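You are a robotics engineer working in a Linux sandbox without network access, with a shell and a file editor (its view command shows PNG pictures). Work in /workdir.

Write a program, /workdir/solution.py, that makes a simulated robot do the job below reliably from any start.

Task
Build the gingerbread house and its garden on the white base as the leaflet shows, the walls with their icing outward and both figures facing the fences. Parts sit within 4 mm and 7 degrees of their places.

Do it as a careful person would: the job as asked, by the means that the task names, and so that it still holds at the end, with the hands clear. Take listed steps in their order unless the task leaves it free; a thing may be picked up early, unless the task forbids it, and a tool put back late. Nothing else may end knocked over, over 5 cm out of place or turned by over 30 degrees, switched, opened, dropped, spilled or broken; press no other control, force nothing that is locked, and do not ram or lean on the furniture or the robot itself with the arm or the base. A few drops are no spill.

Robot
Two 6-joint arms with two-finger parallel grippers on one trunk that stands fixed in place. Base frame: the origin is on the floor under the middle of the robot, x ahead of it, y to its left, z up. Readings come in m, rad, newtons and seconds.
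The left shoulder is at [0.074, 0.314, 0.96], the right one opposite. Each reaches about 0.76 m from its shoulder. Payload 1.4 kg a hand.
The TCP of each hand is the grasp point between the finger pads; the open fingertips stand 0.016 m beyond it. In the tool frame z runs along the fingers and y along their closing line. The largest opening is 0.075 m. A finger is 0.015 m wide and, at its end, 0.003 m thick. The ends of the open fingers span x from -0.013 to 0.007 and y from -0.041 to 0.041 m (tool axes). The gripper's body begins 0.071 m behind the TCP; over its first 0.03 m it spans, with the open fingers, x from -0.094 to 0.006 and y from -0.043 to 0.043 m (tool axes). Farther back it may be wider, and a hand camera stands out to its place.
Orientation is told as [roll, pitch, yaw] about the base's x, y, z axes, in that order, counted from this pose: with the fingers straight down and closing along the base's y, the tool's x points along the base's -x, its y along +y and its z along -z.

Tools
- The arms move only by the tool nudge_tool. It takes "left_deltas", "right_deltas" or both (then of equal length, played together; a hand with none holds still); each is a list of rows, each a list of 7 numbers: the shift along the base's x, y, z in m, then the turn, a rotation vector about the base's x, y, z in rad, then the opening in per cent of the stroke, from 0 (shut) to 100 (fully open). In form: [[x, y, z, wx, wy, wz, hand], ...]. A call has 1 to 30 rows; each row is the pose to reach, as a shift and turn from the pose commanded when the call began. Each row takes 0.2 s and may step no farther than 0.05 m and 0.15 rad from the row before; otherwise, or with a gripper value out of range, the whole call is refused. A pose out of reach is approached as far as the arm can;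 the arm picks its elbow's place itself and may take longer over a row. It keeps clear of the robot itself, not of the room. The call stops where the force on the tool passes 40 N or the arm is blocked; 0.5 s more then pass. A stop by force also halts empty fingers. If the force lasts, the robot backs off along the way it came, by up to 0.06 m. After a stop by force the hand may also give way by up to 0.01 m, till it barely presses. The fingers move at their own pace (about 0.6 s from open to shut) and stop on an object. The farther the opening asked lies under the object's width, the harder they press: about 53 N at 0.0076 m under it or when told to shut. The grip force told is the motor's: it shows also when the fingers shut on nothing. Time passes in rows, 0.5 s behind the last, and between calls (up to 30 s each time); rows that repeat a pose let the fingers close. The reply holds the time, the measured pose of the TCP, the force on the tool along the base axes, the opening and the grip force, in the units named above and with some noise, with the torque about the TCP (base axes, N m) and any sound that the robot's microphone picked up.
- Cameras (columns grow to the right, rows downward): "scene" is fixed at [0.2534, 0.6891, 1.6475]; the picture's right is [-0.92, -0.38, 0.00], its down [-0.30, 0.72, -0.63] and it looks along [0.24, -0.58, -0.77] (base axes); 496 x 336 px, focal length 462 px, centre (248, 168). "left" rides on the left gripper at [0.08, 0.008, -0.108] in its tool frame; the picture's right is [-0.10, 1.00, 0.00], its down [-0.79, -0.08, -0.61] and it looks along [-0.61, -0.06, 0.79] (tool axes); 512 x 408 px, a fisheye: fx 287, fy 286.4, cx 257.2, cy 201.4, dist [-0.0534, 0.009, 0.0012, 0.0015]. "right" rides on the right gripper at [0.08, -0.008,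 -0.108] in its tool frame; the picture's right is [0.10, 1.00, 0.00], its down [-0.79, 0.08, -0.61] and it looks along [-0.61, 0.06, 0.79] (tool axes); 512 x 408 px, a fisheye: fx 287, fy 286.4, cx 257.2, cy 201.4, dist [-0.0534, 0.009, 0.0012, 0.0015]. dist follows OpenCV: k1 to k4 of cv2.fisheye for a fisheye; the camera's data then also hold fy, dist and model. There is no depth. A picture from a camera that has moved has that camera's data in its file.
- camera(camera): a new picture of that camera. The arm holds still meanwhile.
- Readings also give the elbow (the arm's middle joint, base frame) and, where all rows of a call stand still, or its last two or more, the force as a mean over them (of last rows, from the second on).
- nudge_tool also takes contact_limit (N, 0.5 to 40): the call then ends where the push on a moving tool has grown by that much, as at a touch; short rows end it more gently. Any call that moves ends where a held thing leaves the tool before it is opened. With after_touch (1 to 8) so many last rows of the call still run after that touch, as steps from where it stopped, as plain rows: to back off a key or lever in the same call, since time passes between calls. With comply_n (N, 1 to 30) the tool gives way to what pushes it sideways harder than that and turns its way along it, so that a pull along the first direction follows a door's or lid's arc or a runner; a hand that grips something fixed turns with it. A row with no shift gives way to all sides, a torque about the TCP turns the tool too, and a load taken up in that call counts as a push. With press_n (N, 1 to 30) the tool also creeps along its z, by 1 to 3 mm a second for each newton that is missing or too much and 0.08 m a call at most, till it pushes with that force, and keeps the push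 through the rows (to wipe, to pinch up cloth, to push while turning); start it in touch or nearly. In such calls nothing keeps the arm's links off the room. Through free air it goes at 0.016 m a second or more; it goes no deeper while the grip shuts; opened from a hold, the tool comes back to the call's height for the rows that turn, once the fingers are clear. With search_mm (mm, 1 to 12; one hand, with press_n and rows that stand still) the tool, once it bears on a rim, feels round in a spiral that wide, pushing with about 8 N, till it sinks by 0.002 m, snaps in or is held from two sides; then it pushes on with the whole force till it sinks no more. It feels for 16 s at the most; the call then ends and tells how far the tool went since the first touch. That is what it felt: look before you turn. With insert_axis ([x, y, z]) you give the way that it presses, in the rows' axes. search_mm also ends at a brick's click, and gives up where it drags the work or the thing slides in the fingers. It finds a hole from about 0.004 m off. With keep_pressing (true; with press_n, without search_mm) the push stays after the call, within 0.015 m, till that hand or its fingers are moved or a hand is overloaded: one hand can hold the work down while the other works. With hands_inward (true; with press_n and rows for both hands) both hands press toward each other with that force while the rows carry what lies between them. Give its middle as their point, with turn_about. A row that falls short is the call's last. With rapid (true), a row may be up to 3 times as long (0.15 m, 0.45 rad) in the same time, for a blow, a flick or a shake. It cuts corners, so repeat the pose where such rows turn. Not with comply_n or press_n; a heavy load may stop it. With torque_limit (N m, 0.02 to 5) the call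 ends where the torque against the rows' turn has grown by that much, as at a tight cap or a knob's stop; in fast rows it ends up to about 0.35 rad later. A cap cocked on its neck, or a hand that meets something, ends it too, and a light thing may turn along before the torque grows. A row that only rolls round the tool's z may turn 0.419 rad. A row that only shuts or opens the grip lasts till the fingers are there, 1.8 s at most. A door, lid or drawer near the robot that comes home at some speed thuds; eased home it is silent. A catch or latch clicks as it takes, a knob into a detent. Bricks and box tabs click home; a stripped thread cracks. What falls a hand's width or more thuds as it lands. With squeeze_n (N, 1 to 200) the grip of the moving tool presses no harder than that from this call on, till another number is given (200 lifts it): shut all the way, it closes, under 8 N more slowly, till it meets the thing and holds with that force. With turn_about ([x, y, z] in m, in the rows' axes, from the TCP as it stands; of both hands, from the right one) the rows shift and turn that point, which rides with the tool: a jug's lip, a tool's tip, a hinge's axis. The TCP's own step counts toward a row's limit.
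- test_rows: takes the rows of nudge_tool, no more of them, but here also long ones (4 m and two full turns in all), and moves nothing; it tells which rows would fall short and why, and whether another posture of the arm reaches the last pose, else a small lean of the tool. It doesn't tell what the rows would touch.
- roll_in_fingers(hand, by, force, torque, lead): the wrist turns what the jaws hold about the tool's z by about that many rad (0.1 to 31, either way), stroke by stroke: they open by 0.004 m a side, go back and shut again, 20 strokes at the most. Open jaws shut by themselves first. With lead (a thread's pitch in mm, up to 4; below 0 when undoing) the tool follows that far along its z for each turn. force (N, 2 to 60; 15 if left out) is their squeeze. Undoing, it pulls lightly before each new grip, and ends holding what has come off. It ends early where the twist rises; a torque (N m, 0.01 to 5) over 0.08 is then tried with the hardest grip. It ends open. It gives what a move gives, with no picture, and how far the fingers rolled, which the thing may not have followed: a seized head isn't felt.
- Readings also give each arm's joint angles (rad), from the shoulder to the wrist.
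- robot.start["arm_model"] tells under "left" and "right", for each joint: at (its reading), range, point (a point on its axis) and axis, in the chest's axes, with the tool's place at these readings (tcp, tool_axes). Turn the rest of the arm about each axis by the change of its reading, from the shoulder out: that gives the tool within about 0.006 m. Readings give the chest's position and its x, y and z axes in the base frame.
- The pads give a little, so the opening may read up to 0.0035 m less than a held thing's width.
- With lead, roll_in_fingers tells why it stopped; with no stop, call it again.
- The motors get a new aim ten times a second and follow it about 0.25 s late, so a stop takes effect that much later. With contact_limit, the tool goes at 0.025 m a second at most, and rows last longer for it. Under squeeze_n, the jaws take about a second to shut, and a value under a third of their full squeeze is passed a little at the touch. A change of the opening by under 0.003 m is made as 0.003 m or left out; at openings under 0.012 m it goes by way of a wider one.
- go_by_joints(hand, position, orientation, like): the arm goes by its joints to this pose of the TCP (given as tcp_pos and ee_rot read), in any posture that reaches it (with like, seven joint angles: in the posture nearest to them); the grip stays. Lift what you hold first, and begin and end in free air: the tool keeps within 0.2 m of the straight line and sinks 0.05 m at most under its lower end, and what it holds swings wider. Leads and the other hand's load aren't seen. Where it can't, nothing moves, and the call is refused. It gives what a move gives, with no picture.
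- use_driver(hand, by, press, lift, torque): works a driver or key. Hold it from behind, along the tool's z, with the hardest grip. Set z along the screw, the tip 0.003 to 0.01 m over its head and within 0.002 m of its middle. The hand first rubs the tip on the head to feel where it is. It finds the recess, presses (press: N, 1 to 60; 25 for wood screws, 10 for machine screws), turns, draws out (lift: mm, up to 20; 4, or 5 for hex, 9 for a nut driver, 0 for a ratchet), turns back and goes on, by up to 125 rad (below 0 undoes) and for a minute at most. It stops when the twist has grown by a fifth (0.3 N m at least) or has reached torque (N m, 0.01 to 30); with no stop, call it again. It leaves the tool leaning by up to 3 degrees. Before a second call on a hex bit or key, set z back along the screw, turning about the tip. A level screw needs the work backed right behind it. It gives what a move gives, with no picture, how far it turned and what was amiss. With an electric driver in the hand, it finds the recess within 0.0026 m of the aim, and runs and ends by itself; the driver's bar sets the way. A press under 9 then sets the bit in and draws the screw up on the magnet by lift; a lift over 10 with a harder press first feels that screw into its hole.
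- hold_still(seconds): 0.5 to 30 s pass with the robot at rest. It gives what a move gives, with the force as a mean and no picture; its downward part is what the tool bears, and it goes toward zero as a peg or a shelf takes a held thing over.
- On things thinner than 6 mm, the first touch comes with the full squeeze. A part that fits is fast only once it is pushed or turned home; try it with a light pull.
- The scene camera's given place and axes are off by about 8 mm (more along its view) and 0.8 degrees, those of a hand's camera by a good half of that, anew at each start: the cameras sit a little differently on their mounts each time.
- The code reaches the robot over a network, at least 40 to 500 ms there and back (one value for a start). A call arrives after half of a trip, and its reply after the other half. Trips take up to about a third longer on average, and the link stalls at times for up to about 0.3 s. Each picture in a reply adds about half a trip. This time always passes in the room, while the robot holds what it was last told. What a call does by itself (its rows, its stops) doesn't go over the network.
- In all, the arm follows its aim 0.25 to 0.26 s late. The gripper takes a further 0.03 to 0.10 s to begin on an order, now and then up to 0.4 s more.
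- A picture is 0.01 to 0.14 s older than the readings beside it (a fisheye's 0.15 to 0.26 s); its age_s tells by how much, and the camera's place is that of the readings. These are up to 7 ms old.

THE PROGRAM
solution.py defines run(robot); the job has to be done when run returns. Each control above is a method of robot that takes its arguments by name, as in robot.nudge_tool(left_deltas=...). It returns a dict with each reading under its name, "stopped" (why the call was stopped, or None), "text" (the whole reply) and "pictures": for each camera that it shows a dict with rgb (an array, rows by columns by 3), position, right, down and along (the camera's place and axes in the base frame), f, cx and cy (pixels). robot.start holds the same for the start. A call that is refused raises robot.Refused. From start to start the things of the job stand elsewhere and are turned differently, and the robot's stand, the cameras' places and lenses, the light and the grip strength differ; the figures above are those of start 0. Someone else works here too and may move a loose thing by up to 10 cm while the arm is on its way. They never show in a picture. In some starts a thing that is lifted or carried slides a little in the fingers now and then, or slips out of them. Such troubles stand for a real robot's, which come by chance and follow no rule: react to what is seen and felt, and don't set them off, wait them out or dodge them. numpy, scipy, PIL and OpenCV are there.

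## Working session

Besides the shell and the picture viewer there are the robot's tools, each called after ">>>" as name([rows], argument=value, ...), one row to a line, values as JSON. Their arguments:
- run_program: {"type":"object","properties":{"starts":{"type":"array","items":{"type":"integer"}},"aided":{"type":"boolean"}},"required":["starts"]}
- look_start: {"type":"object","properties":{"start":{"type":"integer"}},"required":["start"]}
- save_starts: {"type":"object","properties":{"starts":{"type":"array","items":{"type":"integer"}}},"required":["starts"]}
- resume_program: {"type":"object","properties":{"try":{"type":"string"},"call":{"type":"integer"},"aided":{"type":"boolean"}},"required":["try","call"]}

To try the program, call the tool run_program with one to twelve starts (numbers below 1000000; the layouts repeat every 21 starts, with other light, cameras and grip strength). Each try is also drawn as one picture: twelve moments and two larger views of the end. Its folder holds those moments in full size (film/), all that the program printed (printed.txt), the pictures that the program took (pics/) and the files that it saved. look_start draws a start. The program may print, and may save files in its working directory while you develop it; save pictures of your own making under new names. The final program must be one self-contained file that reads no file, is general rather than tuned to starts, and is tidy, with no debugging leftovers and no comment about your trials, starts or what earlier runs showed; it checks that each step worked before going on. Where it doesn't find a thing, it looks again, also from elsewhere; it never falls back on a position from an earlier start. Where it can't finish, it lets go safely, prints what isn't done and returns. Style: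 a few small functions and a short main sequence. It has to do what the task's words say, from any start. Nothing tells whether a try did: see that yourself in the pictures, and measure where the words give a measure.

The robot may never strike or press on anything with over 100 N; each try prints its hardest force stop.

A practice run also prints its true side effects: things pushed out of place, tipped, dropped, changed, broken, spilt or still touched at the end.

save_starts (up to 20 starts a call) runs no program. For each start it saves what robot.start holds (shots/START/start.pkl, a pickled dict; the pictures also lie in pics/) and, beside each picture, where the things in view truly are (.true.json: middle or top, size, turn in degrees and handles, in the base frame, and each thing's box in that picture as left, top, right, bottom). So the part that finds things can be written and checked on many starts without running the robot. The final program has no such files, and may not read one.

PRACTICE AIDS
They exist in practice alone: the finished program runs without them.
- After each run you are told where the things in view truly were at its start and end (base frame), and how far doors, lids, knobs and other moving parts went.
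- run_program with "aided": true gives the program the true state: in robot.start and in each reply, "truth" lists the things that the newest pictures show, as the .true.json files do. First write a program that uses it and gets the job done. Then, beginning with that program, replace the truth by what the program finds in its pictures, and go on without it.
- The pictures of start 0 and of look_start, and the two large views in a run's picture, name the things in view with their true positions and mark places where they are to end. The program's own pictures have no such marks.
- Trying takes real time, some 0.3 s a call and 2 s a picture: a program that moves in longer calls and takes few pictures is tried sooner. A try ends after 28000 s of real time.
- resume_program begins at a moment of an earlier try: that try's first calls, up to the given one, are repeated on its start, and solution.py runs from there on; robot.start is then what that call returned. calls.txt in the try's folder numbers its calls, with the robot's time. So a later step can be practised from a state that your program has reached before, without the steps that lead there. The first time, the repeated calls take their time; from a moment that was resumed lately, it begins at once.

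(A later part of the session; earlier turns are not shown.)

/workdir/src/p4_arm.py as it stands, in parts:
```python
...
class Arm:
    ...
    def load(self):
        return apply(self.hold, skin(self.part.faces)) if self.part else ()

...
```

```bash
cd /workdir; cat src/p5_room.py src/p6_scene.py src/p7_plan.py
```

```text
# ---------------------------------------------------------------- free room

SHELF = block(box(0, 0, 350, 900), 600, 885, GREY) + block(box(-50, 0, 300, 160), 885, 1500, GREY)
SURROUNDS = block(box(200, 0, 900, 900), -40, -12, WOOD) + block(np.array([(195, 270), (255, -200), (500, -200), (500, 270)]), -12, 400, WHITE)
LOWER_HALF = unit(np.array([p for p in itertools.product((-1, 0, 1), (-1, 0, 1), (-1, 0)) if any(p)], float)) * 0.042


class Room:
    """How high the things stand, over a grid of the base frame; also spread sideways by some margins."""
    CELL, CORNER, SIZE = 2 * MM, np.array([-0.2, -0.8]), (650, 800)
    MARGINS = np.array([0, 2, 4, 6, 10, 16, 24]) * MM

    def __init__(self, bodies, shunned=None):
        heights = np.zeros(self.SIZE, np.float32)
        if shunned is not None:
            np.maximum.at(heights, self.cells(shunned), shunned[:, 2] + 25 * MM)
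            heights = self.spread(heights, 25 * MM)
        for body, face in ((body, face) for body in bodies for face in body.faces):
            normal = body.pose[:3, :3] @ face.normal
            if normal[2] > 0.05:
                loop = apply(body.pose, face.loops[0])
                mask = np.zeros(self.SIZE, np.uint8)
                cv2.fillPoly(mask, [np.round((loop[:, 1::-1] - self.CORNER[::-1]) / self.CELL * 16).astype(np.int32)], 1, shift=4)
                i, j = np.nonzero(mask)
                z = (normal @ loop[0] - (np.c_[i, j] * self.CELL + self.CORNER) @ normal[:2]) / normal[2]
                heights[i, j] = np.maximum(heights[i, j], np.minimum(z, loop[:, 2].max()))
        self.layers = np.stack([self.spread(heights, margin) for margin in self.MARGINS], -1)

    def spread(self, heights, margin):
        return cv2.dilate(heights, cv2.getStructuringElement(cv2.MORPH_ELLIPSE, (2 * round(margin / self.CELL) + 1,) * 2))

    def cells(self, points):
        return tuple(np.moveaxis(np.clip((points[..., :2] - self.CORNER) / self.CELL + 0.5, 0, np.subtract(self.SIZE, 1)).astype(np.int32), -1, 0))

    def clearance(self, points):
        """The least distance from each set of points to the things, up to the largest margin; negative inside them."""
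        above = (points[..., 2:].astype(np.float32) - self.layers[self.cells(points)]).min(-2)
        return np.where(above[..., 0] < 0, above[..., 0], np.minimum(above, self.MARGINS).max(-1))


def arm_points(arm, q, opening, load=()):
    """Points on the hand, the wrist and the load (given in the tool's frame) at joint angles q."""
    tool = arm.tool_at(q)
    apart = tool[..., None, :3, 1] * np.asarray(opening)[..., None, None] / 2
    wrist = (arm.spheres(q)[..., None, :] + LOWER_HALF).reshape(*q.shape[:-1], -1, 3)
    return np.concatenate([apply(tool, np.vstack([HAND_SKIN, np.reshape(load, (-1, 3))])), wrist,
                           apply(tool, FINGER_SKINS[0]) + apart, apply(tool, FINGER_SKINS[1]) - apart], -2)


def raised(arm, q, height):
    """Joint angles that hold the tool higher and a little nearer, turned about as before."""
    tool = arm.tool_at(q)
    inward = unit((shoulder(arm.side) - tool[:3, 3]) * (1, 1, 0))
    return np.clip(arm.joints(pose(height * (Z + 0.3 * inward)) @ tool)[0], JOINT_MIN + 0.04, JOINT_MAX - 0.04) if height else q


def route(arm, room, goal, load=()):
    """The lowest way by the joints to the goal that keeps clear of the things; nearer to them only at its ends."""
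    ends = room.clearance(arm_points(arm, np.array([arm.q, goal]), arm.opening, load))
    best, heights = (-np.inf, None), (0, 0.03, 0.07, 0.12)
    for first, last, middle in sorted(itertools.product(heights, heights, (0, 0.06, 0.14)), key=sum):
        a, b = raised(arm, arm.q, first), raised(arm, goal, last)
        path = [a, raised(arm, (a + b) / 2, middle), b, goal]
        steps = np.array([q for p, r in zip([arm.q, *path], path) for q in arm.between(p, r, 0.35)])
        gone = np.cumsum(np.linalg.norm(np.diff(arm.tool_at(np.vstack([arm.q, steps]))[:, :3, 3], axis=0), axis=1))
        wanted = np.minimum(15 * MM, np.minimum(ends[0] + 0.15 * gone, ends[1] + 0.15 * (gone[-1] - gone)) - 2.5 * MM)
        spare = (room.clearance(arm_points(arm, steps, arm.opening, load)) - wanted).min()
        if spare >= 0:
            return path
        best = max(best, (spare, path), key=lambda item: item[0])
    if best[0] < -6 * MM:
        raise Trouble(f'the {arm.name} arm has no free way')
    return best[1]


# ---------------------------------------------------------------- what is known of the kit, and looking at it

BOARD_HEIGHT = 0.752
BACK = pose(-Z * 45 * MM)


class Seat:
    """A place for a part: a pose on a support, the depth and width of its slot, and the poses by which the part comes there."""

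    def __init__(self, support, place, depth=0, width=0, way=(), catches=()):
        self.support, self.place, self.depth, self.width = support, place, depth * MM, width * MM
        self.catches = [self.depth] + [height * MM for height in catches]
        self.way = list(way) or [pose(Z * (self.depth + 28 * MM))]

    @property
    def pose(self):
        return self.support.pose @ self.place


def spot(x, y, z=0, yaw=0):
    return pose(np.array([x, y, z]) * MM, Z * yaw * DEG)


class Scene:
    def __init__(self, robot):
        self.arms = [Arm(robot, 'left'), Arm(robot, 'right')]
        kit = pose((0.54, 0, BOARD_HEIGHT))
        self.board, self.base = Body('board', BOARD, kit), Body('base', BASE, kit)
        self.parts = [Body(kind, SHAPES[kind], kit @ spot(x, y)) for kind, x, y in RACKED]
        for part, (kind, x, y) in zip(self.parts, RACKED):
            part.seat = Seat(self.board, spot(x, y), 16 if kind == 'stick' else RACK_TOP, 10)
        self.luck = np.random.default_rng(0)

    def on(self, support):
        return [support] + [part for part in self.parts if part.seat and part.seat.support is support]

    def other(self, arm):
        return self.arms[arm is self.arms[0]]

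    def room(self, *but, shunned=None):
        things = [self.board, self.base, Body('', SURROUNDS, self.board.pose), Body('', SHELF, pose())]
        return Room(things + [part for part in self.parts if part.seat and part not in but], shunned)

    def travel(self, arm, goal, opening=None):
        """Takes an arm through free air to joint angles."""
        other = self.other(arm)
        room = self.room(shunned=arm_points(other, other.q, other.opening, other.load()))
        arm.follow(route(arm, room, goal, arm.load()), opening=opening)

    def park(self, arm):
        goal = inverse(pose((0.24, 0.5 * arm.side, 0.99)) @ FINGERS_DOWN, arm.side)[0]
        if abs(goal - arm.q).max() > 0.1:
            self.travel(arm, goal)

    def look(self, *arms, reaches=(14, 4)):
        """Takes pictures and places them by the board and the base; the arms' calibrations learn from that."""
        views, freedoms = [arm.view() for arm in arms], []
        for arm, view in zip(arms, views):
            riders = view.masks + [arm.part] * bool(arm.part)
            if arm.part:
                arm.part.pose = arm.tool @ arm.hold
            freedoms += [arm.freedom(view, riders), loose([view] + riders, view.pose, 0.7, 0.15)]
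        for arm, view in zip(arms, views):
            view.masks = view.masks + self.other(arm).hand() + self.other(arm).limb()
        freedoms.append(loose(self.on(self.base), self.base.pose, (1, 1, 0), (0, 0, 0.3)))
        found, agree = fit(views, [self.board, self.base], self.parts, freedoms, reaches)
        for arm, view, (unknowns, cover) in zip(arms, views, found[::2]):
            arm.learn(view, unknowns, cover)
        note('look %s %s' % (agree[self.base], agree[self.board]))
        return views

    def refine(self, views, part, freedom, reaches=(10, 4)):
        """Fits a part to placed views; gives the share of its edges that agree."""
        good, total = fit(views, [self.board, self.base] + self.parts, [], [freedom], reaches)[1][part]
        return good / (total + 10)

    def find_kit(self):
        """Finds the board in the pictures of both hands, and starts their calibration."""
        for x, y, pitch in ((0.3, 0.19, 0), (0.42, 0.19, -20), (0.3, 0.33, -10), (0.36, 0.16, 10)):
            views = []
            for arm in self.arms:
                arm.follow([inverse(pose((x, y * arm.side, 0.99), Y * pitch * DEG) @ FINGERS_DOWN, arm.side)[0]])
                arm.errors, arm.doubt = np.zeros(len(arm.DOUBT)), np.diag(arm.DOUBT)
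                views.append(arm.view())
            middle, kit = np.array([0.54, 0, BOARD_HEIGHT + 8 * MM]), self.on(self.board) + [self.base]
            charts = [Chart(view, [], middle, 110, 5 * MM) for view in views]
            place = scan(charts, BOARD + BASE, [pose((0.54, 0, BOARD_HEIGHT), Z * yaw * DEG) for yaw in range(-16, 17, 4)], middle, 5 * MM)[0][1]
            for body in kit:
                body.pose = place @ body.seat.place if body.seat else place
            for arm, view, doubt in zip(self.arms, views, (1, 0)):
                freedoms = [arm.freedom(view, view.masks), loose([view] + view.masks, view.pose, 1.5, 0.3),
                            loose(kit, place, np.array([15, 15, 0]) * doubt + 0.01, np.array([0, 0, 2]) * doubt)]
                found, agree = fit([view], [self.board, self.base] + self.parts, [], freedoms, (44, 22, 10, 4))
                arm.learn(view, *found[0])
                view.agree = agree
            if all(view.agree[self.base][0] > 0.6 * view.agree[self.base][1] + 20 for view in views):
                return
        raise Trouble('the kit was not found')

    def vantages(self, arm, target, distances, room, dip=0.6):
        """Joint angles from which the arm's camera looks down at the target, well clear of the things."""
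        tools = pose(turn=self.luck.uniform(-0.8, 0.8, (2500, 3)) * (1, 1, 0)) @ spin(Z, self.luck.uniform(-2.4, 2.4, 2500)) @ FINGERS_DOWN
        cameras = tools @ arm.mount
        rays = unit(cameras[:, :3, 2] - 0.25 * cameras[:, :3, 1])
        tools[:, :3, 3] = target - self.luck.uniform(*distances, (2500, 1)) * rays - cameras[:, :3, 3]
        q, leeway = arm.joints(tools)
        q = q[(leeway > 8 * MM) & (rays[:, 2] < -dip) & (tools[:, 2, 3] > BOARD_HEIGHT + 0.09)][:300]
        return q[room.clearance(arm_points(arm, q, arm.opening)) > 20 * MM] if len(q) else q

    def watch(self, arm, part, tools):
        """Sends the other arm to where it sees most of a part that the arm will bring through these tool poses; gives the arms that can look."""
        other, place = self.other(arm), tools[-1] @ arm.hold
        room = self.room(shunned=np.vstack(arm_points(arm, arm.joints(np.array(tools + [tools[-1] @ BACK]))[0], 30 * MM, arm.load())))
        target, face = at(place, part.points.mean(0)), place[:3, 2 if part.name == 'roof' else 0]
        q = self.vantages(other, target, (0.22, 0.42), room, 0.35)
        if not len(q):
            return [arm]
        eyes = other.camera_at(q)[:, :3, 3]
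        promise = (0.2 + abs(unit(eyes - target) @ face)) / np.linalg.norm(eyes - target, axis=1)
        things = [Body('', part.faces, place), Body('', PALM + FINGERS[0] + FINGERS[1], tools[-1])] + [p for p in self.parts if p.seat]
        self.travel(other, q[max(np.argsort(-promise)[:30], key=lambda k: showing(things, eyes[k], target) * promise[k] ** -0.5)])
        return [arm, other]

    def calibrate(self, arm):
        """Looks at the kit from the postures that teach most about the arm's errors."""
        for x, y in ((-40, 60), (-20, 130), (0, 20), (-60, 100)):
            q = self.vantages(arm, at(self.board.pose, np.array([x, y * arm.side, 20]) * MM), (0.24, 0.26), self.room())
            if len(q):
                tried = arm.errors + arm.doubt.T[:, None] * 1e-3
                moves = inv(arm.camera_at(q)) @ arm.camera_at(q, tried)
                unsure = np.sqrt(((moves[..., :3, 3] * 3) ** 2).sum((0, 2)) + ((moves[..., :3, :3] - np.eye(3)) ** 2).sum((0, 2, 3)) / 2)
                self.travel(arm, q[np.argmax(unsure / (4 + abs(q - arm.q).max(1)))])
                self.look(arm, reaches=(30, 10, 4))


# ---------------------------------------------------------------- choosing arm, grip and stops

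PAD = 8 * MM
LEANS = np.array([0] + [a * s for a in range(3, 34, 3) for s in (1, -1)]) * DEG
Grips = collections.namedtuple('Grips', 'tools widths costs')
Stance = collections.namedtuple('Stance', 'seat lean cage opening')
Leg = collections.namedtuple('Leg', 'cost arm grip width source target')


def grips(kind, points, widths, most=80):
    """Ways to hold a part: the pads' middle at one of the points, closing at one of the yaws that have a width, tilted to and fro."""
    found, outline = [], outline_points(SHAPES[kind])
    for (point, cost), (yaw, width), tilt in itertools.product(points, widths.items(), range(-most, most + 1, 10 if len(points) * len(widths) > 4 else 5)):
        tool = spot(*point, yaw) @ spin(X, tilt * DEG) @ FINGERS_DOWN @ spin(Z, np.pi / 2) @ pose(-Z * PAD)
        x, _, z = apply(inv(tool), outline).T
        low = apply(tool, np.vstack([HAND_SKIN, *FINGER_SKINS]))[:, 2].min() < (THICK + 1.5) * MM
        if ((z > -55 * MM) | (x > 15 * MM) & (z > -85 * MM)).all() and not (kind == 'roof' and low):
            found.append((tool, width * MM, cost + 0.6 * (tilt / 60) ** 2 + 0.1 * tool[2, 0]))
    return Grips(*map(np.array, zip(*found)))


BY_FACES = {0: THICK, 180: THICK}
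GRIPS = {
    'gable': grips('gable', [((0, 0, 80), 0), ((0, 0, 94), 0.3), ((0, 30, 70), 0.3), ((0, -30, 70), 0.3)], BY_FACES),
    'wall': grips('wall', [((0, y, 52), abs(y) / 60) for y in (0, 16, -16, 32, -32)], BY_FACES),
    'figure': grips('figure', [((0, 0, 45), 0)], BY_FACES),
    'fence': grips('fence', [((0, 0, 28), 0)], BY_FACES),
    'forked tree': grips('forked tree', [((0, 12, 54), 0), ((0, -12, 54), 0), ((0, 0, 36), 0.3)], BY_FACES),
    'pointed tree': grips('pointed tree', [((0, 15, 52), 0), ((0, -15, 52), 0)], BY_FACES),
    'stick': grips('stick', [((0, 0, 52), 0)], dict.fromkeys(range(0, 360, 20), 12), 60),
    'roof': grips('roof', [((0, 0, 18.5), 0)], dict.fromkeys(range(0, 360, 15), 19), 50),
    'chimney': grips('chimney', [((0, 0, 26), 0)], {0: 26, 90: 30, 180: 26, 270: 30}, 70),
}


def sunk(seat, lean):
    """How high above its seat a leaning plate comes to rest in the slot."""
    reach = (seat.width - THICK * MM * np.cos(lean)) / np.tan(max(abs(lean), 1e-3)) - THICK * MM / 2 * np.sin(abs(lean)) + 1 * MM
    return max(0, seat.depth - reach) if lean else 0


def cages(arm, part, seat, tools, lean):
    """For each grip, the least leaning pose within reach whose open fingers stand on both sides of the upright plate, and that opening."""
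    found, openings, points = np.zeros_like(tools), np.full(len(tools), np.inf), skin(part.faces)
    for more in np.radians([20, 16, 12, 8, 4, 0]):
        pivots = pose(at(tools, Z * PAD))
        leaning = pivots @ spin(Y, lean + np.sign(lean) * more) @ inv(pivots) @ tools
        x, y, z = np.moveaxis(apply(inv(leaning), points), -1, 0)
        between = (z < 18 * MM) & (x < 10 * MM) & (x > 1.2 * z - 28 * MM)
        low, high = np.where(between, y, 1).min(1), np.where(between, y, -1).max(1)
        leaning = leaning @ pose(np.outer((low + high) / 2, Y))
        good = (arm.joints(seat.pose @ leaning)[1] > 1 * MM) & (high - low < STROKE - 20 * MM)
        found[good], openings[good] = leaning[good], (high - low)[good] + 18 * MM
    return found, openings


def stances(arm, room, part, seat):
    """For each grip, what it costs to hold the part at this seat, and how it is best done."""
    tools, widths, _ = GRIPS[part.name]
    costs, best = np.full(len(tools), np.inf), [None] * len(tools)
    for lean in LEANS if part.name in OUTLINES and 0 < seat.depth <= GROOVE * MM else [0]:
        toll = (lean / (9 * DEG)) ** 2 + 0.3 * bool(lean)
        path = seat.pose @ np.array([pose(Z * sunk(seat, lean))] + seat.way)[:, None] @ spin(Y, lean) @ tools
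        q, leeway = arm.joints(path)
        k = np.nonzero((leeway.min(0) > 1 * MM) & (costs > toll + 0.2))[0]
        cage, opening = cages(arm, part, seat, tools[k], lean) if lean and len(k) else (tools[k], widths[k] + 20 * MM)
        k, cage, opening = (values[opening < 1] for values in (k, cage, opening))
        if not len(k):
            continue
        free, spare = arm.joints(seat.pose @ np.array([cage, cage @ pose(-Z * 45 * MM)]))
        clear = np.minimum(room.clearance(arm_points(arm, q[:, k], widths[k])).min(0), room.clearance(arm_points(arm, free, opening)).min(0))
        spare = np.minimum(spare.min(0), leeway.min(0)[k])
        cost = toll + np.interp(clear / MM, (1.9, 2, 4, 6, 10), (1e3, 4, 1.5, 0.5, 0)) + np.interp(spare / MM, (0, 0.1, 4, 12), (1e3, 1, 0.4, 0))
        for i in np.nonzero(cost < np.minimum(costs[k], 100))[0]:
            costs[k[i]], best[k[i]] = cost[i], Stance(seat, lean, cage[i], opening[i])
    return costs, best


def plan(scene, part, goals, stops):
    """The first leg of the cheapest way to bring a part to one of the goals, setting it down at stops to change the grip if that pays."""
    room, known = scene.room(part), {}

    def leg(source, target):
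        legs = []
        for arm in scene.arms:
            for seat in (source, target):
                if (arm, seat) not in known:
                    known[arm, seat] = stances(arm, room, part, seat)
            costs = known[arm, source][0] + known[arm, target][0] + GRIPS[part.name].costs
            k = costs.argmin()
            legs.append(Leg(costs[k] + 3, arm, GRIPS[part.name].tools[k], GRIPS[part.name].widths[k], known[arm, source][1][k], known[arm, target][1][k]))
        return min(legs, key=lambda item: item.cost)

    cost, first = min(((item.cost, item) for item in (leg(part.seat, goal) for goal in goals)), key=lambda item: item[0])
    for stop in stops if cost > 7 else ():
        total = leg(part.seat, stop).cost + min(leg(stop, goal).cost for goal in goals)
        if total < cost:
            cost, first = total, leg(part.seat, stop)
    if cost == np.inf:
        raise Trouble(f'no arm can bring the {part.name} to its place')
    return first
```

```bash
cd /workdir; cat src/p8_skills.py dev/harness.py dev/m1.py dev/m4.py dev/mk.sh dev/show.py dev/base.py; cat tmp/g2.py
```

```text
# ---------------------------------------------------------------- picking up and putting down

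def sway(part):
    """How a part may have moved where it rests."""
    return loose([part], part.pose, (1, 1.5, 0.7), (0.4, 3, 0.6))


def check_hold(scene, arms):
    """Looks at the kit and at how the part sits in the first arm's hand."""
    arm, views = arms[0], scene.look(*arms)
    if arm.squeeze < 1:
        raise Trouble(f'the {arm.part.name} has left the fingers')
    share = scene.refine(views, arm.part, loose([arm.part], arm.tool @ pose(Z * PAD), (2, 0.7, 2), (0.6, 3, 0.6)))
    arm.hold = inv(arm.tool) @ arm.part.pose
    note('hold %.2f %.1f N' % (share, arm.squeeze), arm.grip0 @ arm.hold, arm.part)
    return share


def pick(scene, part, leg):
    arm, stance, seat = leg.arm, leg.source, part.seat
    scene.park(scene.other(arm))
    scene.travel(arm, arm.joints(seat.pose @ stance.cage @ BACK)[0], stance.opening)
    share = scene.refine(scene.look(arm), part, sway(part))
    note('rest %.2f' % share, inv(seat.pose) @ part.pose, part)
    cage = part.pose @ stance.cage
    arm.glide([cage @ BACK, cage @ pose(-Z * 12 * MM)], 0.3)
    for _ in range(3):
        arm.approach(cage @ pose(-Z * 12 * MM), cage)
        note('cage', inv(cage) @ arm.tool)
        if gap(arm.tool @ pose(Z * PAD), cage @ pose(Z * PAD))[0] < 2 * MM:
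            break
    if stance.lean:
        part.pose = seat.pose @ pose(Z * sunk(seat, stance.lean)) @ spin(Y, stance.lean)
        arm.glide([part.pose @ leg.grip], 0.15)
        note('leant', inv(part.pose @ leg.grip) @ arm.tool)
    if not arm.pinch(leg.width):
        raise Trouble(f'the {part.name} is not between the fingers')
    off = inv(leg.grip) @ inv(part.pose) @ arm.tool
    arm.part, arm.hold, part.seat = part, inv(leg.grip @ pose(off[:3, 3] * (1, 0, 1), rotvec(off) * Y)), None
    arm.grip0 = leg.grip
    arm.glide([pose(Z * (seat.depth + 22 * MM)) @ arm.tool], 0.25)
    note('lifted %.1f mm %.1f N' % (arm.opening / MM, arm.squeeze))


def put(scene, part, leg):
    arm, stance, seat = leg.arm, leg.target, leg.target.seat
    rest, ends = sunk(seat, stance.lean), part.points[part.points[:, 2] < 1 * MM]

    def tool(place):
        return seat.pose @ place @ spin(Y, stance.lean) @ inv(arm.hold)

    def foot():
        return inv(seat.pose) @ arm.tool @ arm.hold @ spin(Y, -stance.lean)

    def sink(height, below):
        """Lowers the part to the height; where it stays above `below`, it is rubbed to and fro."""
        down = pose(Z * (height - foot()[2, 3])) @ arm.tool
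        arm.glide([down], 0.08)
        note('down', foot())
        for size in (2, 3.5, 0):
            check_hold(scene, arms)
            note('seen', foot())
            if apply(foot(), ends)[:, 2].max() < below:
                return True
            if size:
                down = tool(pose(Z * height))
                arm.glide([seat.pose @ spot(x * size, y * size) @ inv(seat.pose) @ down for x, y in ((1, 0), (-1, 0), (0, 1), (0, -1), (0, 0))], 0.06)
                note('wiggled', foot())
        return False

    scene.travel(arm, arm.joints(tool(seat.way[0]))[0])
    arms = scene.watch(arm, part, [tool(place) for place in seat.way + [pose(), pose(Z * min(seat.depth, 40 * MM))]])
    check_hold(scene, arms)
    hover = pose(Z * (seat.depth + 5 * MM))
    for attempt in range(8):
        if len(seat.way) > 1:
            arm.glide([tool(place) for place in (seat.way[-2::-1][:-1] if attempt else seat.way[:1])], 0.2)
            arm.approach(tool(pose(Z * 15 * MM) @ seat.way[1]), tool(seat.way[1]))
            note('way', inv(seat.way[1]) @ foot())
            arm.glide([tool(place) for place in seat.way[2:] + [hover]], 0.12)
        else:
            arm.approach(tool(seat.way[0]), tool(hover))
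        note('hover', foot())
        check_hold(scene, arms)
        note('seen', foot())
        miss = abs(apply(foot(), ends) - ends).max(0) / (1 + attempt / 5)
        if miss[0] < 1.3 * MM and miss[1] < 1.7 * MM:
            if all(sink(max(rest - 3 * MM, catch - 8 * MM), max(rest + 2 * MM, catch - 4 * MM)) for catch in seat.catches):
                break
    else:
        raise Trouble(f'the {part.name} does not go into its slot')
    arm.glide([pose(Z * (rest - foot()[2, 3])) @ arm.tool], 0.08)
    note('home', foot())
    arm.let_go(stance.opening)
    part.seat = seat
    if stance.lean:
        arm.glide([seat.pose @ stance.cage], 0.12)
    arm.glide([arm.tool @ BACK], 0.3)
    part.pose = seat.pose
    share = scene.refine(scene.look(*arms), part, loose([part], part.pose, (1, 1.5, 3), (3, 4, 0.6)))
    note('placed %.2f' % share, inv(seat.pose) @ part.pose, part)
# dev harness: appended to the sources; logs, checkpoints, overlays
import pickle,time,sys,os,traceback,json
np.set_printoptions(precision=1,suppress=True,linewidth=220)
class Spy:
    def __init__(s,robot,n=0): s.robot=robot;s.start=robot.start;s.Refused=robot.Refused;s.n=n;s.truth={};s.log=[]
    def __getattr__(s,k):
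        f=getattr(s.robot,k)
        def g(**kw):
            s.n+=1;r=f(**kw)
            if k=='camera': s.truth=r.get('truth')
            else: s.log.append((s.n,kw,{a:b for a,b in r.items() if a not in('pictures','truth')}))
            if r.get('stopped'): say('STOPPED',r['stopped'])
            return r
        return g
OUT=None;SPY=None;T0=time.time()
def say(*a):
    print('[%d]'%SPY.n,*a,file=OUT,flush=True)
def six(t): return '%s %s'%(t[:3,3]*1e3,rotvec(t)/DEG)
NAMES={'roof':'roof panel','forked tree':'forked','pointed tree':'pointed'}
def note(tag,t=None,part=None):
    e=''
    if part is not None:
        P=outline_points(part.faces);c=at(part.pose,(P.min(0)+P.max(0))/2);tr=truth(NAMES.get(part.name,part.name),c)
        if tr: e='| est-true %s yaw %.1f tilt %.0f/%s'%((c-tr['centre'])*1e3,(np.degrees(np.arctan2(part.pose[1,0],part.pose[0,0]))-tr['yaw']+45)%90-45,np.degrees(np.arccos(min(1,part.pose[2,2]))),tr['tilt'])
    say(' ',tag,six(t) if t is not None else '',e)
def truth(name,near):
    tr=SPY.truth;tr=tr.get('things',tr) if isinstance(tr,dict) else tr
    c=[t for t in tr or [] if name in t['name']]
    return min(c,key=lambda t:np.linalg.norm(np.array(t['centre'])-near)) if c else None
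def strip(scene):
    for a in scene.arms: a.robot=None;a.reply={k:v for k,v in a.reply.items() if k not in('pictures','truth')}
class Pk(pickle.Pickler):
    def persistent_id(s,o):
        if isinstance(o,type) and o.__name__ in('Arm','Scene','Seat','Body','View','Face') and globals().get(o.__name__) is o: return 'c'+o.__name__
        if isinstance(o,Spy): return 'spy'
        if isinstance(o,list):
            for k,v in dict(SHAPES,board=BOARD,base=BASE).items():
                if o is v: return 'f'+k
class Un(pickle.Unpickler):
    def persistent_load(s,p): return SPY if p=='spy' else globals()[p[1:]] if p[0]=='c' else dict(SHAPES,board=BOARD,base=BASE)[p[1:]]
def checkpoint(scene,tag):
    for a in scene.arms: a.reply={k:v for k,v in a.reply.items() if k not in('pictures','truth')}
    with open('ck_%d.pkl'%SPY.n,'wb') as f: Pk(f).dump(scene)
    say('CHECKPOINT',tag,'real %.0f cpu %.0f clock %.0f'%(time.time()-T0,time.process_time(),max(a.reply['clock'] for a in scene.arms)))
def restore(f):
    scene=Un(open(f,'rb')).load()
    for b in scene.parts+[scene.board,scene.base]: b.points=outline_points(b.faces)
    for a in scene.arms:
        if not hasattr(a,'friction'): a.friction,a.droop=np.array([5, 15, 10, 9, 9.5, 8]) * 1e-3, np.array([0, -3.5, -6, 0, 0, 0]) * 1e-3
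    return scene
SHOTS=[]
_fit=fit
def fit(views,bodies,masks,freedoms,reaches=(14,4)):
    r=_fit(views,bodies,masks,freedoms,reaches)
    for v in views:
        if not hasattr(v,'n'): v.n=SPY.n
        SHOTS.append((v.n,v.pose.copy(),[(b.name,b.pose.copy()) for b in bodies+masks],[m.pose.copy() for m in v.masks],{b.name:a for b,a in r[1].items() if b.name in('base','board')}))
    return r
def begin(robot,n=0):
    global OUT,SPY
    OUT=open('out.txt','w');SPY=Spy(robot,n);return SPY
def finish():
    pickle.dump((SHOTS,SPY.log),open('log.pkl','wb'));say('END real %.0f cpu %.0f'%(time.time()-T0,time.process_time()))
def desc(l):
    g=l.grip;return str((at(g,Z*PAD)*1e3).round())+' %s c%.1f tilt%3d cam%s lean %d/%d open %d/%d to %s'%(l.arm.name[0],l.cost,np.degrees(np.arccos(-g[2,2])),'dn' if g[2,0]<0 else 'up',round(l.source.lean/DEG),round(l.target.lean/DEG),l.source.opening/MM,l.target.opening/MM,(l.target.seat.place[:2,3]*1e3).round())
def run(robot):
    robot=begin(robot)
    try:
        S=Scene(robot)
        for arm in S.arms: arm.follow([inverse(pose((0.24, 0.5 * arm.side, 0.99)) @ FINGERS_DOWN, arm.side)[0]])
        S.find_kit();note('kit',S.board.pose)
        for arm in S.arms[::-1]:
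            S.park(S.other(arm));S.calibrate(arm)
        checkpoint(S,'calibrated')
        def B(x,y,yaws=(0,),way=(),**k): return [Seat(S.base,spot(x,y,8,yaw),k.get('depth',14),8,way,k.get('catches',())) for yaw in yaws]
        def R(x,y): return [Seat(S.board,spot(x,y,0,a),10,10) for a in(0,180)]
        def W(s): return [b for t in(1,-1) for b in B(35,44.5*s,[-90*s],[spot(12,0,80,28*t),spot(12,0,22,28*t),spot(0,0,24,0)])]
        both=(0,180)
        for i,goals,stops in [(1,B(84.5,0,[180]),B(-14.5,0,both)+R(20,245)),(0,B(-14.5,0),R(20,245)),(3,W(-1),R(-90,245)),(2,W(1),R(-90,245)),
              (8,B(40,-114,both),[]),(9,B(40,-114,(90,-90),depth=80,way=[spot(0,0,100)],catches=(44,14)),[]),(4,B(-45,-114),B(-90,52,both)+B(-90,-52,both)),(5,B(0,112),[]),
              (10,B(-85,120,range(0,360,90)),B(-85,120)),(6,B(-90,52,both),[]),(7,B(-90,-52,both),[])]:
            p=S.parts[i]
            try:
                while p.seat not in goals:
                    l=plan(S,p,goals,stops);say(p.name,desc(l))
                    pick(S,p,l)
                    put(S,p,l);checkpoint(S,'put')
            except Trouble as e:
                say('TROUBLE',e)
                if any(a.part for a in S.arms): break
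    except Exception: say(traceback.format_exc())
    finally: finish()
def run(robot):
    robot=begin(robot,0);RES=[]
    try:
        S=Scene(robot);st=int(os.getcwd().split('start')[1]);rng=np.random.default_rng(st);L,R=S.arms
        def go(arm,o):
            t=arm.reply['clock'];b=arm.opening;r=robot.nudge_tool(**{arm.name+'_deltas':[[0,0,0,0,0,0,o/.75]]});arm.read(r);arm.grip=o*MM
            if r['stopped']: arm.sent,arm.aim=forward(arm.q,arm.side),arm.q
            return (b*1e3,o,arm.opening*1e3,arm.squeeze,r['clock']-t,bool(r['stopped']))
        if st==32:
            for k in range(230):
                a=go(L,rng.uniform(10,32));RES.append((-1,0)+a+go(L,rng.uniform(4,7.5)))
            return
        for arm in S.arms: arm.follow([inverse(pose((0.24, 0.5 * arm.side, 0.99)) @ FINGERS_DOWN, arm.side)[0]])
        S.find_kit()
        for j,(i,arm,z) in enumerate(((2,L,48),(3,L,48),(1,L,80),(0,L,80),(4,L,45),(5,L,45),(8,R,36),(9,R,60))):
            p=S.parts[i];T=p.pose@spot(0,0,z)@FINGERS_DOWN@spin(Z,np.pi/2)@pose(-Z*PAD)
            if arm.joints(T)[1]<0.002: T=T@spin(Z,np.pi)
            S.park(S.other(arm));S.travel(arm,arm.joints(T@BACK)[0],0.03);S.look(arm,reaches=(30,10,4));arm.glide([T@BACK,T@pose(-Z*0.012)],0.3)
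            for k in range(40):
                if k%8==0: arm.jaws(0.028);arm.approach(T@pose(-Z*0.012),T@pose(Y*rng.uniform(-1.5,1.5)*MM))
                a=go(arm,rng.uniform(10,32));b=go(arm,6.6);RES.append((i,k)+a+b)
                if b[3]>12 or b[2]<6.4 and b[3]<2 or len(RES)>190: break
            arm.jaws(0.03);arm.glide([T@BACK],0.4)
            if len(RES)>190: break
    except Exception: say(traceback.format_exc())
    finally: pickle.dump(RES,open('R.pkl','wb'));finish()
#!/bin/bash
# usage: dev/mk.sh main.py  -> solution.py = sources + harness + main
cd /workdir; (echo "import os; os.environ['OMP_NUM_THREADS']=os.environ['OPENBLAS_NUM_THREADS']='1'"; cat src/p*.py; echo; echo 'cv2.setNumThreads(1)'; cat dev/harness.py "$1") > solution.py; python3 -c "import ast;ast.parse(open('/workdir/solution.py').read())"
# usage: show.py run scale cols n1 n2 ...   (n with suffix r = raw, no overlay); crops round the middle if scale>1.5
exec(open('/workdir/dev/base.py').read())
run=sys.argv[1];run=run if '/' in run else glob.glob('/workdir/runs/'+run.replace('_','_start'))[0];s=float(sys.argv[2]);cols=int(sys.argv[3])
SH,LOG=pickle.load(open(run+'/log.pkl','rb'));FACES=dict(SHAPES,board=BOARD,base=BASE)
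calls=[int(l.split()[0]) for l in open(run+'/calls.txt') if l.strip().endswith('camera')]
pics=sorted([f for f in glob.glob(run+'/pics/*.png') if not os.path.basename(f).startswith('000')],key=lambda f:int(os.path.basename(f).split('_')[0]))
files=dict(zip(calls[::-1],pics[::-1]))
ims=[]
for a in sys.argv[4:]:
    n=int(a.rstrip('r'));v=load(files[n]);sh=[x for x in SH if x[0]==n]
    B=[]
    if sh and not a.endswith('r'):
        _,v.pose,bs,hs,ag=sh[-1];B=[Body(k,FACES[k],p) for k,p in bs if k in FACES]+[Body('h',f,p) for f,p in zip([PALM]+FINGERS,hs)]
    im=overlay(v,B,s,gain=min(2,0.75/np.percentile(v.rgb,80)))
    if s>1.5: h,w=im.shape[:2];im=np.ascontiguousarray(im[int(h*.22):int(h*.9),int(w*.24):int(w*.76)])
    cv2.putText(im,a,(5,18),0,0.6,(0,255,255),2);ims.append(im)
mont(ims,'/workdir/tmp/m.png',cols)
import sys,pickle,json,glob,os,time
for f in [os.path.basename(f)[:-3] for f in sorted(glob.glob('/workdir/src/p*.py'))]: exec(compile(open(f'/workdir/src/{f}.py').read().replace('        self.colour = np.array(colour, np.float32)','        self.colour = np.array(colour, np.float32);self.corners=[corners,*holes]'),f,'exec'))
sys.path.insert(0,'/workdir/dev')
from mont import mont
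np.set_printoptions(precision=1,suppress=True,linewidth=200)
def toolof(r,n): return pose(r[n+'_tcp_pos'],Rotation.from_euler('xyz',r[n+'_ee_rot']).as_rotvec())@FINGERS_DOWN
ORG={0:(.61,.05),1:(.51,-.1),2:(.46,-.1),3:(.56,-.05),4:(.56,-.05),5:(.61,0),6:(.46,-.05),7:(.46,-.05),8:(.56,0),9:(.61,-.1),10:(.56,-.05),11:(.46,0),12:(.56,-.05),13:(.61,.05),14:(.51,0),15:(.51,.1),16:(.61,0),17:(.56,0),18:(.51,-.05),19:(.51,-.1)}
MOUNT={'left':pose(np.array([79.9,7.7,-106.75])*MM,np.array([-496.7,-547.4,1601.8])*MM),'right':pose(np.array([79.9,-7.2,-106.7])*MM,np.array([-533.8,-483.7,1415.2])*MM)}
def load(f):
    p=json.load(open(f[:-4]+'.json'));p['rgb']=cv2.imread(f)[...,::-1];return View(p)
def kit(start):
    K=pose((*ORG[start%21],0.752))
    return [Body('board',BOARD,K),Body('base',BASE,K)]+[Body(k,SHAPES[k],K@pose((x*MM,y*MM,0))) for k,x,y in RACKED]
def overlay(view,bodies,s=2,rot=True,gain=1.0):
    c,d,o=render(view,bodies)
    im=cv2.resize(np.clip(view.rgb*180*gain,0,255).astype(np.uint8),None,fx=s,fy=s,interpolation=cv2.INTER_CUBIC)
    c=cv2.resize(c,im.shape[1::-1],interpolation=cv2.INTER_NEAREST)
    e=np.zeros(im.shape[:2],bool);e[:,:-1]|=abs(np.diff(c,axis=1)).sum(2)>0.03;e[:-1]|=abs(np.diff(c,axis=0)).sum(2)>0.03
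    im[e]=im[e]*0.4+np.array((0,255,255))*0.6
    im=im[...,::-1]
    return np.ascontiguousarray(im[::-1,::-1] if rot and view.dist is not None else im)
def rect(view,o,a,b,ra,rb,res,step=10):
    A,B=np.meshgrid(np.arange(ra[0],ra[1],res),np.arange(rb[0],rb[1],res))
    P=np.array(o)+(A[...,None]*np.array(a)+B[...,None]*np.array(b))*MM
    uv=view.project(P.reshape(-1,3)).reshape(*A.shape,2).astype(np.float32)
    im=np.clip(cv2.remap(view.rgb*180,uv[...,0],uv[...,1],cv2.INTER_CUBIC),0,255).astype(np.uint8)[...,::-1].copy();ov=im.copy()
    for v in np.arange(np.ceil(ra[0]/step)*step,ra[1],step):
        x=int(round((v-ra[0])/res));cv2.line(ov,(x,0),(x,im.shape[0]),(255,255,0),1);cv2.putText(im,'%d'%v,(x+2,12),0,0.38,(255,255,255),1)
    for v in np.arange(np.ceil(rb[0]/step)*step,rb[1],step):
        y=int(round((v-rb[0])/res));cv2.line(ov,(0,y),(im.shape[1],y),(255,255,0),1);cv2.putText(im,'%d'%v,(2,y-2),0,0.38,(255,255,255),1)
    return cv2.addWeighted(im,0.75,ov,0.25,0)
def scatter(x,y,c=None,size=(300,220),title=''):
    im=np.full((size[1],size[0],3),255,np.uint8);x=np.array(x,float);y=np.array(y,float)
    x0,x1,y0,y1=x.min(),x.max()+1e-9,y.min(),y.max()+1e-9
    for i in range(len(x)):
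        cv2.circle(im,(int(15+(x[i]-x0)/(x1-x0)*(size[0]-30)),int(size[1]-20-(y[i]-y0)/(y1-y0)*(size[1]-40))),3,(0,0,255) if c is not None and c[i]>0 else (255,0,0),-1)
    cv2.putText(im,'%s y %.1f..%.1f'%(title,y0,y1),(4,12),0,0.42,(0,0,0),1);cv2.putText(im,'x %.2f..%.2f'%(x0,x1),(4,size[1]-4),0,0.42,(0,0,0),1);cv2.rectangle(im,(0,0),(size[0]-1,size[1]-1),(0,0,0))
    return im
import pickle,numpy as np,cv2
A=[np.array(pickle.load(open('/workdir/runs/029_start%d/R.pkl'%s,'rb')),float) for s in (32,53,74)]
W=1400;im=np.full((900,W,3),255,np.uint8)
def plot(y0,x,y,c,xr,yr,t):
    for v in range(int(xr[0]),int(xr[1])+1): 
        X=int(30+(v-xr[0])/(xr[1]-xr[0])*(W-60));cv2.line(im,(X,y0),(X,y0+280),(230,230,230));cv2.putText(im,str(v),(X-5,y0+293),0,0.35,(0,0,0))
    for v in np.arange(yr[0],yr[1]+.01,(yr[1]-yr[0])/4):
        Y=int(y0+280-(v-yr[0])/(yr[1]-yr[0])*270);cv2.line(im,(30,Y),(W,Y),(230,230,230));cv2.putText(im,'%.1f'%v,(0,Y),0,0.35,(0,0,0))
    for a,b,k in zip(x,y,c): cv2.circle(im,(int(30+(a-xr[0])/(xr[1]-xr[0])*(W-60)),int(y0+280-(np.clip(b,*yr)-yr[0])/(yr[1]-yr[0])*270)),3,k,-1)
    cv2.putText(im,t,(40,y0+12),0,0.5,(0,0,0))
def col(a): 
    d=a[:,12]-np.median(a[:,12]);return [(0,0,255) if .2<x<2 else (0,160,0) if x>=2 else (255,0,0) for x in d]
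a=A[0];plot(0,a[:,8]-a[:,9],a[:,10]-a[:,9],col(a),(2,28),(-2,2),'air: landing error vs travel (red: long call)')
plot(300,a[:,9]*4,a[:,12],col(a),(16,30),(0.6,2.6),'air: duration vs 4x asked')
b=np.vstack(A[1:]);plot(600,b[:,8]-b[:,9],b[:,11]+(7-b[:,10]).clip(-2,0)*3,col(A[1])+col(A[2]),(2,28),(-3,9),'contact: force vs travel')
cv2.imwrite('/workdir/tmp/m.png',im)
for a in A[1:]:
    d=a[:,12]-np.median(a[:,12]);print(len(a))
    for r in a[(d>.2)&(d<2)|(a[:,11]>9)]: print(np.round(r[[0,1,3,8,10,11,12,13]],1))
```

View /workdir/start0/pics/000_scene.png

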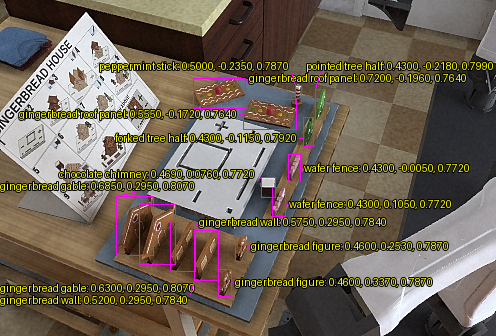

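```bash
cd /workdir; ls runs | tail -30; ls runs/029_start53; cat > tmp/g3.py <<'E'
import pickle,numpy as np
np.set_printoptions(precision=2,suppress=True,linewidth=200)
A=np.vstack([np.array(pickle.load(open('/workdir/runs/029_start%d/R.pkl'%s,'rb')),float) for s in (53,74)])
for s in (53,74):
    a=np.array(pickle.load(open('/workdir/runs/029_start%d/R.pkl'%s,'rb')),float)
    ph=(a[:,8]-a[:,9])%1; d=a[:,12]-np.median(a[:,12])
    print(s,np.median(a[:,12]))
    for lo in np.arange(0,1,.1):
        k=(ph>=lo-1e-6)&(ph<lo+.1-1e-6)
        print('%.1f n%2d'%(lo,k.sum()),'F',np.sort(a[k,11]).round(1),'long',((d[k]>.3)&(d[k]<2)).sum(),'vlong',(d[k]>=2).sum())
E
python3 tmp/g3.py
```

```text
017_start11
018_start11
018_start6
018_start7
019_start11
019_start14
019_start3
020_start11
021_start11
021_start3
022_start11
023_start11
024_start11
024_start2
024_start6
025_start6
026_start111
026_start32
026_start48
026_start65
026_start91
027_start32
027_start53
027_start74
028_start11
028_start14
028_start3
029_start32
029_start53
029_start74
R.pkl
calls.txt
film
film.png
log.pkl
out.txt
pics
printed.txt
solution.py
53 1.0
0.0 n 7 F [0.  0.  0.1 0.1 0.2 0.2 0.7] long 0 vlong 2
0.1 n15 F [0.  0.  0.  0.  0.  0.  0.  0.  0.1 0.1 0.1 0.1 0.1 0.1 0.1] long 1 vlong 0
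0.2 n15 F [0.  0.  0.  0.  0.  0.  0.  0.  0.1 0.1 0.1 4.1 4.3 4.4 4.7] long 3 vlong 0
0.3 n 9 F [0.  0.1 1.8 3.7 4.1 4.5 4.5 4.6 4.7] long 2 vlong 0
0.4 n10 F [0.2 0.5 3.1 3.5 3.5 3.6 3.9 4.1 4.1 4.5] long 0 vlong 0
0.5 n10 F [0.  0.  0.1 2.5 2.7 3.1 3.1 3.4 4.2 4.7] long 0 vlong 0
0.6 n 3 F [0.1 0.2 1.1] long 0 vlong 0
0.7 n10 F [0.1 0.1 0.1 1.  1.  1.3 1.4 1.8 1.9 2.7] long 1 vlong 1
0.8 n 8 F [0.  0.3 1.1 1.1 1.2 1.4 1.5 1.7] long 1 vlong 4
0.9 n 9 F [0.  0.  0.1 0.1 0.1 0.2 0.7 0.8 1.1] long 2 vlong 4
74 1.1000000000000227
0.0 n12 F [0.  0.  0.1 0.1 0.1 0.1 0.1 0.1 0.2 0.5 0.7 2.1] long 0 vlong 2
0.1 n17 F [0.  0.  0.  0.  0.  0.1 0.1 0.1 0.1 0.1 0.1 0.1 0.1 0.2 0.2 5.  6.1] long 1 vlong 0
0.2 n24 F [0.  0.  0.  0.  0.  0.  0.1 0.1 0.1 0.1 0.1 0.1 0.1 0.2 0.2 4.2 4.6 4.8 5.  5.2 5.4 5.4 5.5 6.2] long 0 vlong 0
0.3 n24 F [0.  0.  0.1 0.2 3.1 3.4 3.6 3.6 3.7 3.7 3.8 4.1 4.1 4.2 4.2 4.3 4.5 4.6 4.8 5.  5.2 5.4 5.4 5.5] long 2 vlong 0
0.4 n21 F [0.2 0.6 3.  3.1 3.5 3.7 3.8 3.9 4.4 4.4 4.5 4.6 4.6 4.6 4.7 4.7 4.8 4.9 4.9 4.9 5.2] long 0 vlong 0
0.5 n 7 F [0.1 3.4 3.5 4.  4.2 4.5 4.7] long 0 vlong 0
0.6 n 9 F [0.  0.  0.1 0.2 0.8 1.4 3.3 4.  4.2] long 0 vlong 0
0.7 n10 F [0.7 0.8 1.1 1.2 1.3 1.5 1.6 1.7 1.8 1.9] long 0 vlong 9
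0.8 n11 F [0.1 0.1 0.4 0.7 1.  1.1 1.1 1.2 1.2 1.6 1.9] long 2 vlong 4
0.9 n16 F [0.  0.  0.  0.1 0.1 0.5 0.7 0.8 1.  1.  1.2 1.2 1.3 1.3 4.1 4.4] long 2 vlong 7
```

```bash
cd /workdir; for d in runs/02[4-9]*; do echo $d $(ls $d | tr '\n' ' ') ; done | cut -c1-150; cat runs/027_start53/printed.txt | tail -5; cat runs/029_start53/printed.txt | tail; sed -n '/^def run/,$p' runs/027_start53/solution.py; sed -n '/^def run/,$p' runs/026_start48/solution.py
```

```text
runs/024_start11 calls.txt ck_26.pkl film film.png log.pkl out.txt pics printed.txt solution.py
runs/024_start2 calls.txt ck_26.pkl film film.png log.pkl out.txt pics printed.txt solution.py
runs/024_start6 calls.txt ck_26.pkl film film.png log.pkl out.txt pics printed.txt solution.py
runs/025_start6 calls.txt film film.png log.pkl out.txt pics printed.txt solution.py
runs/026_start111 calls.txt ck_26.pkl film film.png log.pkl out.txt pics printed.txt solution.py
runs/026_start32 calls.txt ck_27.pkl film film.png log.pkl out.txt pics printed.txt solution.py
runs/026_start48 calls.txt ck_26.pkl film film.png log.pkl out.txt pics printed.txt solution.py
runs/026_start65 calls.txt ck_26.pkl film film.png log.pkl out.txt pics printed.txt solution.py
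runs/026_start91 calls.txt ck_27.pkl film film.png log.pkl out.txt pics printed.txt solution.py
runs/027_start32 calls.txt ck_26.pkl film film.png log.pkl out.txt pics printed.txt solution.py
runs/027_start53 calls.txt ck_26.pkl film film.png log.pkl out.txt pics printed.txt solution.py
runs/027_start74 calls.txt ck_26.pkl film film.png log.pkl out.txt pics printed.txt solution.py
runs/028_start11 calls.txt ck_125.pkl ck_163.pkl ck_195.pkl ck_26.pkl ck_56.pkl film film.png log.pkl out.txt pics printed.txt solution.py
runs/028_start14 calls.txt ck_136.pkl ck_200.pkl ck_27.pkl ck_53.pkl film film.png log.pkl out.txt pics printed.txt solution.py
runs/028_start3 calls.txt ck_122.pkl ck_184.pkl ck_218.pkl ck_27.pkl ck_58.pkl film film.png log.pkl out.txt pics printed.txt solution.py
runs/029_start32 R.pkl calls.txt film film.png log.pkl out.txt pics printed.txt solution.py
runs/029_start53 R.pkl calls.txt film film.png log.pkl out.txt pics printed.txt solution.py
runs/029_start74 R.pkl calls.txt film film.png log.pkl out.txt pics printed.txt solution.py
def run(robot):
    robot=begin(robot,0)
    try:
        S=Scene(robot);st=int(os.getcwd().split('start')[1])
        for arm in S.arms: arm.follow([inverse(pose((0.24, 0.5 * arm.side, 0.99)) @ FINGERS_DOWN, arm.side)[0]])
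        S.find_kit();S.busy=S.arms[0]
        for arm in S.arms[::-1]: S.calibrate(arm)
        checkpoint(S,'calibrated');L,R=S.arms
        sh=st//21;rng=np.random.default_rng(st)
        def rows(arm,ops,dz,**kw):
            n=len(ops);r=robot.nudge_tool(**{arm.name+'_deltas':[[0,0,dz*MM*min(i+1,n-1-i),0,0,0,o/.75] for i,o in enumerate(ops)]},**kw);arm.read(r);arm.grip=ops[-1]*MM
            if r['stopped']: arm.sent,arm.aim=forward(arm.q,arm.side),arm.q
            return '%.1f/%.0f%s'%(arm.opening*1e3,arm.squeeze,'!' if r['stopped'] else '')
        M={'A':lambda a:rows(a,[4.8],0),'B':lambda a:rows(a,[4.8,4.8],1),'C':lambda a:rows(a,[4.8,4.8,4.8,4.8],1,rapid=True),
           'D':lambda a:rows(a,[13],0) and rows(a,list(np.linspace(12,4.8,10)),0.2),'E':lambda a:rows(a,[12.5],0) and rows(a,[4.8,4.8,4.8],1),'F':lambda a:rows(a,[6.6],0),
           'G':lambda a:rows(a,[8.2],0) and rows(a,[4.8,4.8],1)}
        for j,(i,arm,z) in enumerate(((2,L,48),(3,L,48),(1,L,80),(0,L,80),(4,L,45),(5,L,45),(6,L,28),(7,R,28),(8,R,36),(9,R,60))):
            p=S.parts[i];T=p.pose@spot(0,0,z)@FINGERS_DOWN@spin(Z,np.pi/2)@pose(-Z*PAD);m='ABCDEFG'[(j+3*sh)%7]
            if arm.joints(T)[1]<0.002: T=T@spin(Z,np.pi)
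            S.travel(arm,arm.joints(T@BACK)[0],0.025);S.look(arm)
            o=[];arm.approach(T@pose(-Z*0.02),T)
            for k in range(8):
                t=arm.reply['clock'];o.append(M[m](arm)+' %.1fs'%(arm.reply['clock']-t));bad=arm.opening<5.4*MM or arm.squeeze>25
                rows(arm,[25],0)
                if bad: break
            say('RES',m,st,p.name,' | '.join(o))
            arm.jaws(0.03);arm.glide([T@BACK],0.4)
    except Exception: say(traceback.format_exc())
    finally: finish()
def run(robot):
    robot=begin(robot,0)
    try:
        S=Scene(robot);st=int(os.getcwd().split('start')[1])
        for arm in S.arms: arm.follow([inverse(pose((0.24, 0.5 * arm.side, 0.99)) @ FINGERS_DOWN, arm.side)[0]])
        S.find_kit();S.busy=S.arms[0]
        for arm in S.arms[::-1]: S.calibrate(arm)
        checkpoint(S,'calibrated');L,R=S.arms
        sh=st//21;rng=np.random.default_rng(st)
        M=[(25,3),(25,5),(25,7),(25,10),(14,5)]
        for j,(i,arm,z) in enumerate(((2,L,48),(3,L,48),(1,L,80),(0,L,80),(4,L,45),(5,L,45),(6,L,28),(7,R,28),(8,R,36),(9,R,60))):
            p=S.parts[i];T=p.pose@spot(0,0,z)@FINGERS_DOWN@spin(Z,np.pi/2)@pose(-Z*PAD);a,n=M[(j+sh)%5]
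            if arm.joints(T)[1]<0.002: T=T@spin(Z,np.pi)
            S.travel(arm,arm.joints(T@BACK)[0],0.03);S.look(arm)
            o=[];arm.approach(T@pose(-Z*0.02),T)
            for k in range(3):
                arm.jaws(a*MM);t=arm.reply['clock'];arm.send([arm.aim],0,squeeze_n=n)
                o.append('%.1f/%.0f %.1fs'%(arm.opening*1e3,arm.squeeze,arm.reply['clock']-t))
                arm.send([arm.aim],0.025,squeeze_n=200)
            say('RES',a,n,p.name,' | '.join(o))
            arm.jaws(0.03);arm.glide([T@BACK],0.4)
    except Exception: say(traceback.format_exc())
    finally: finish()
```

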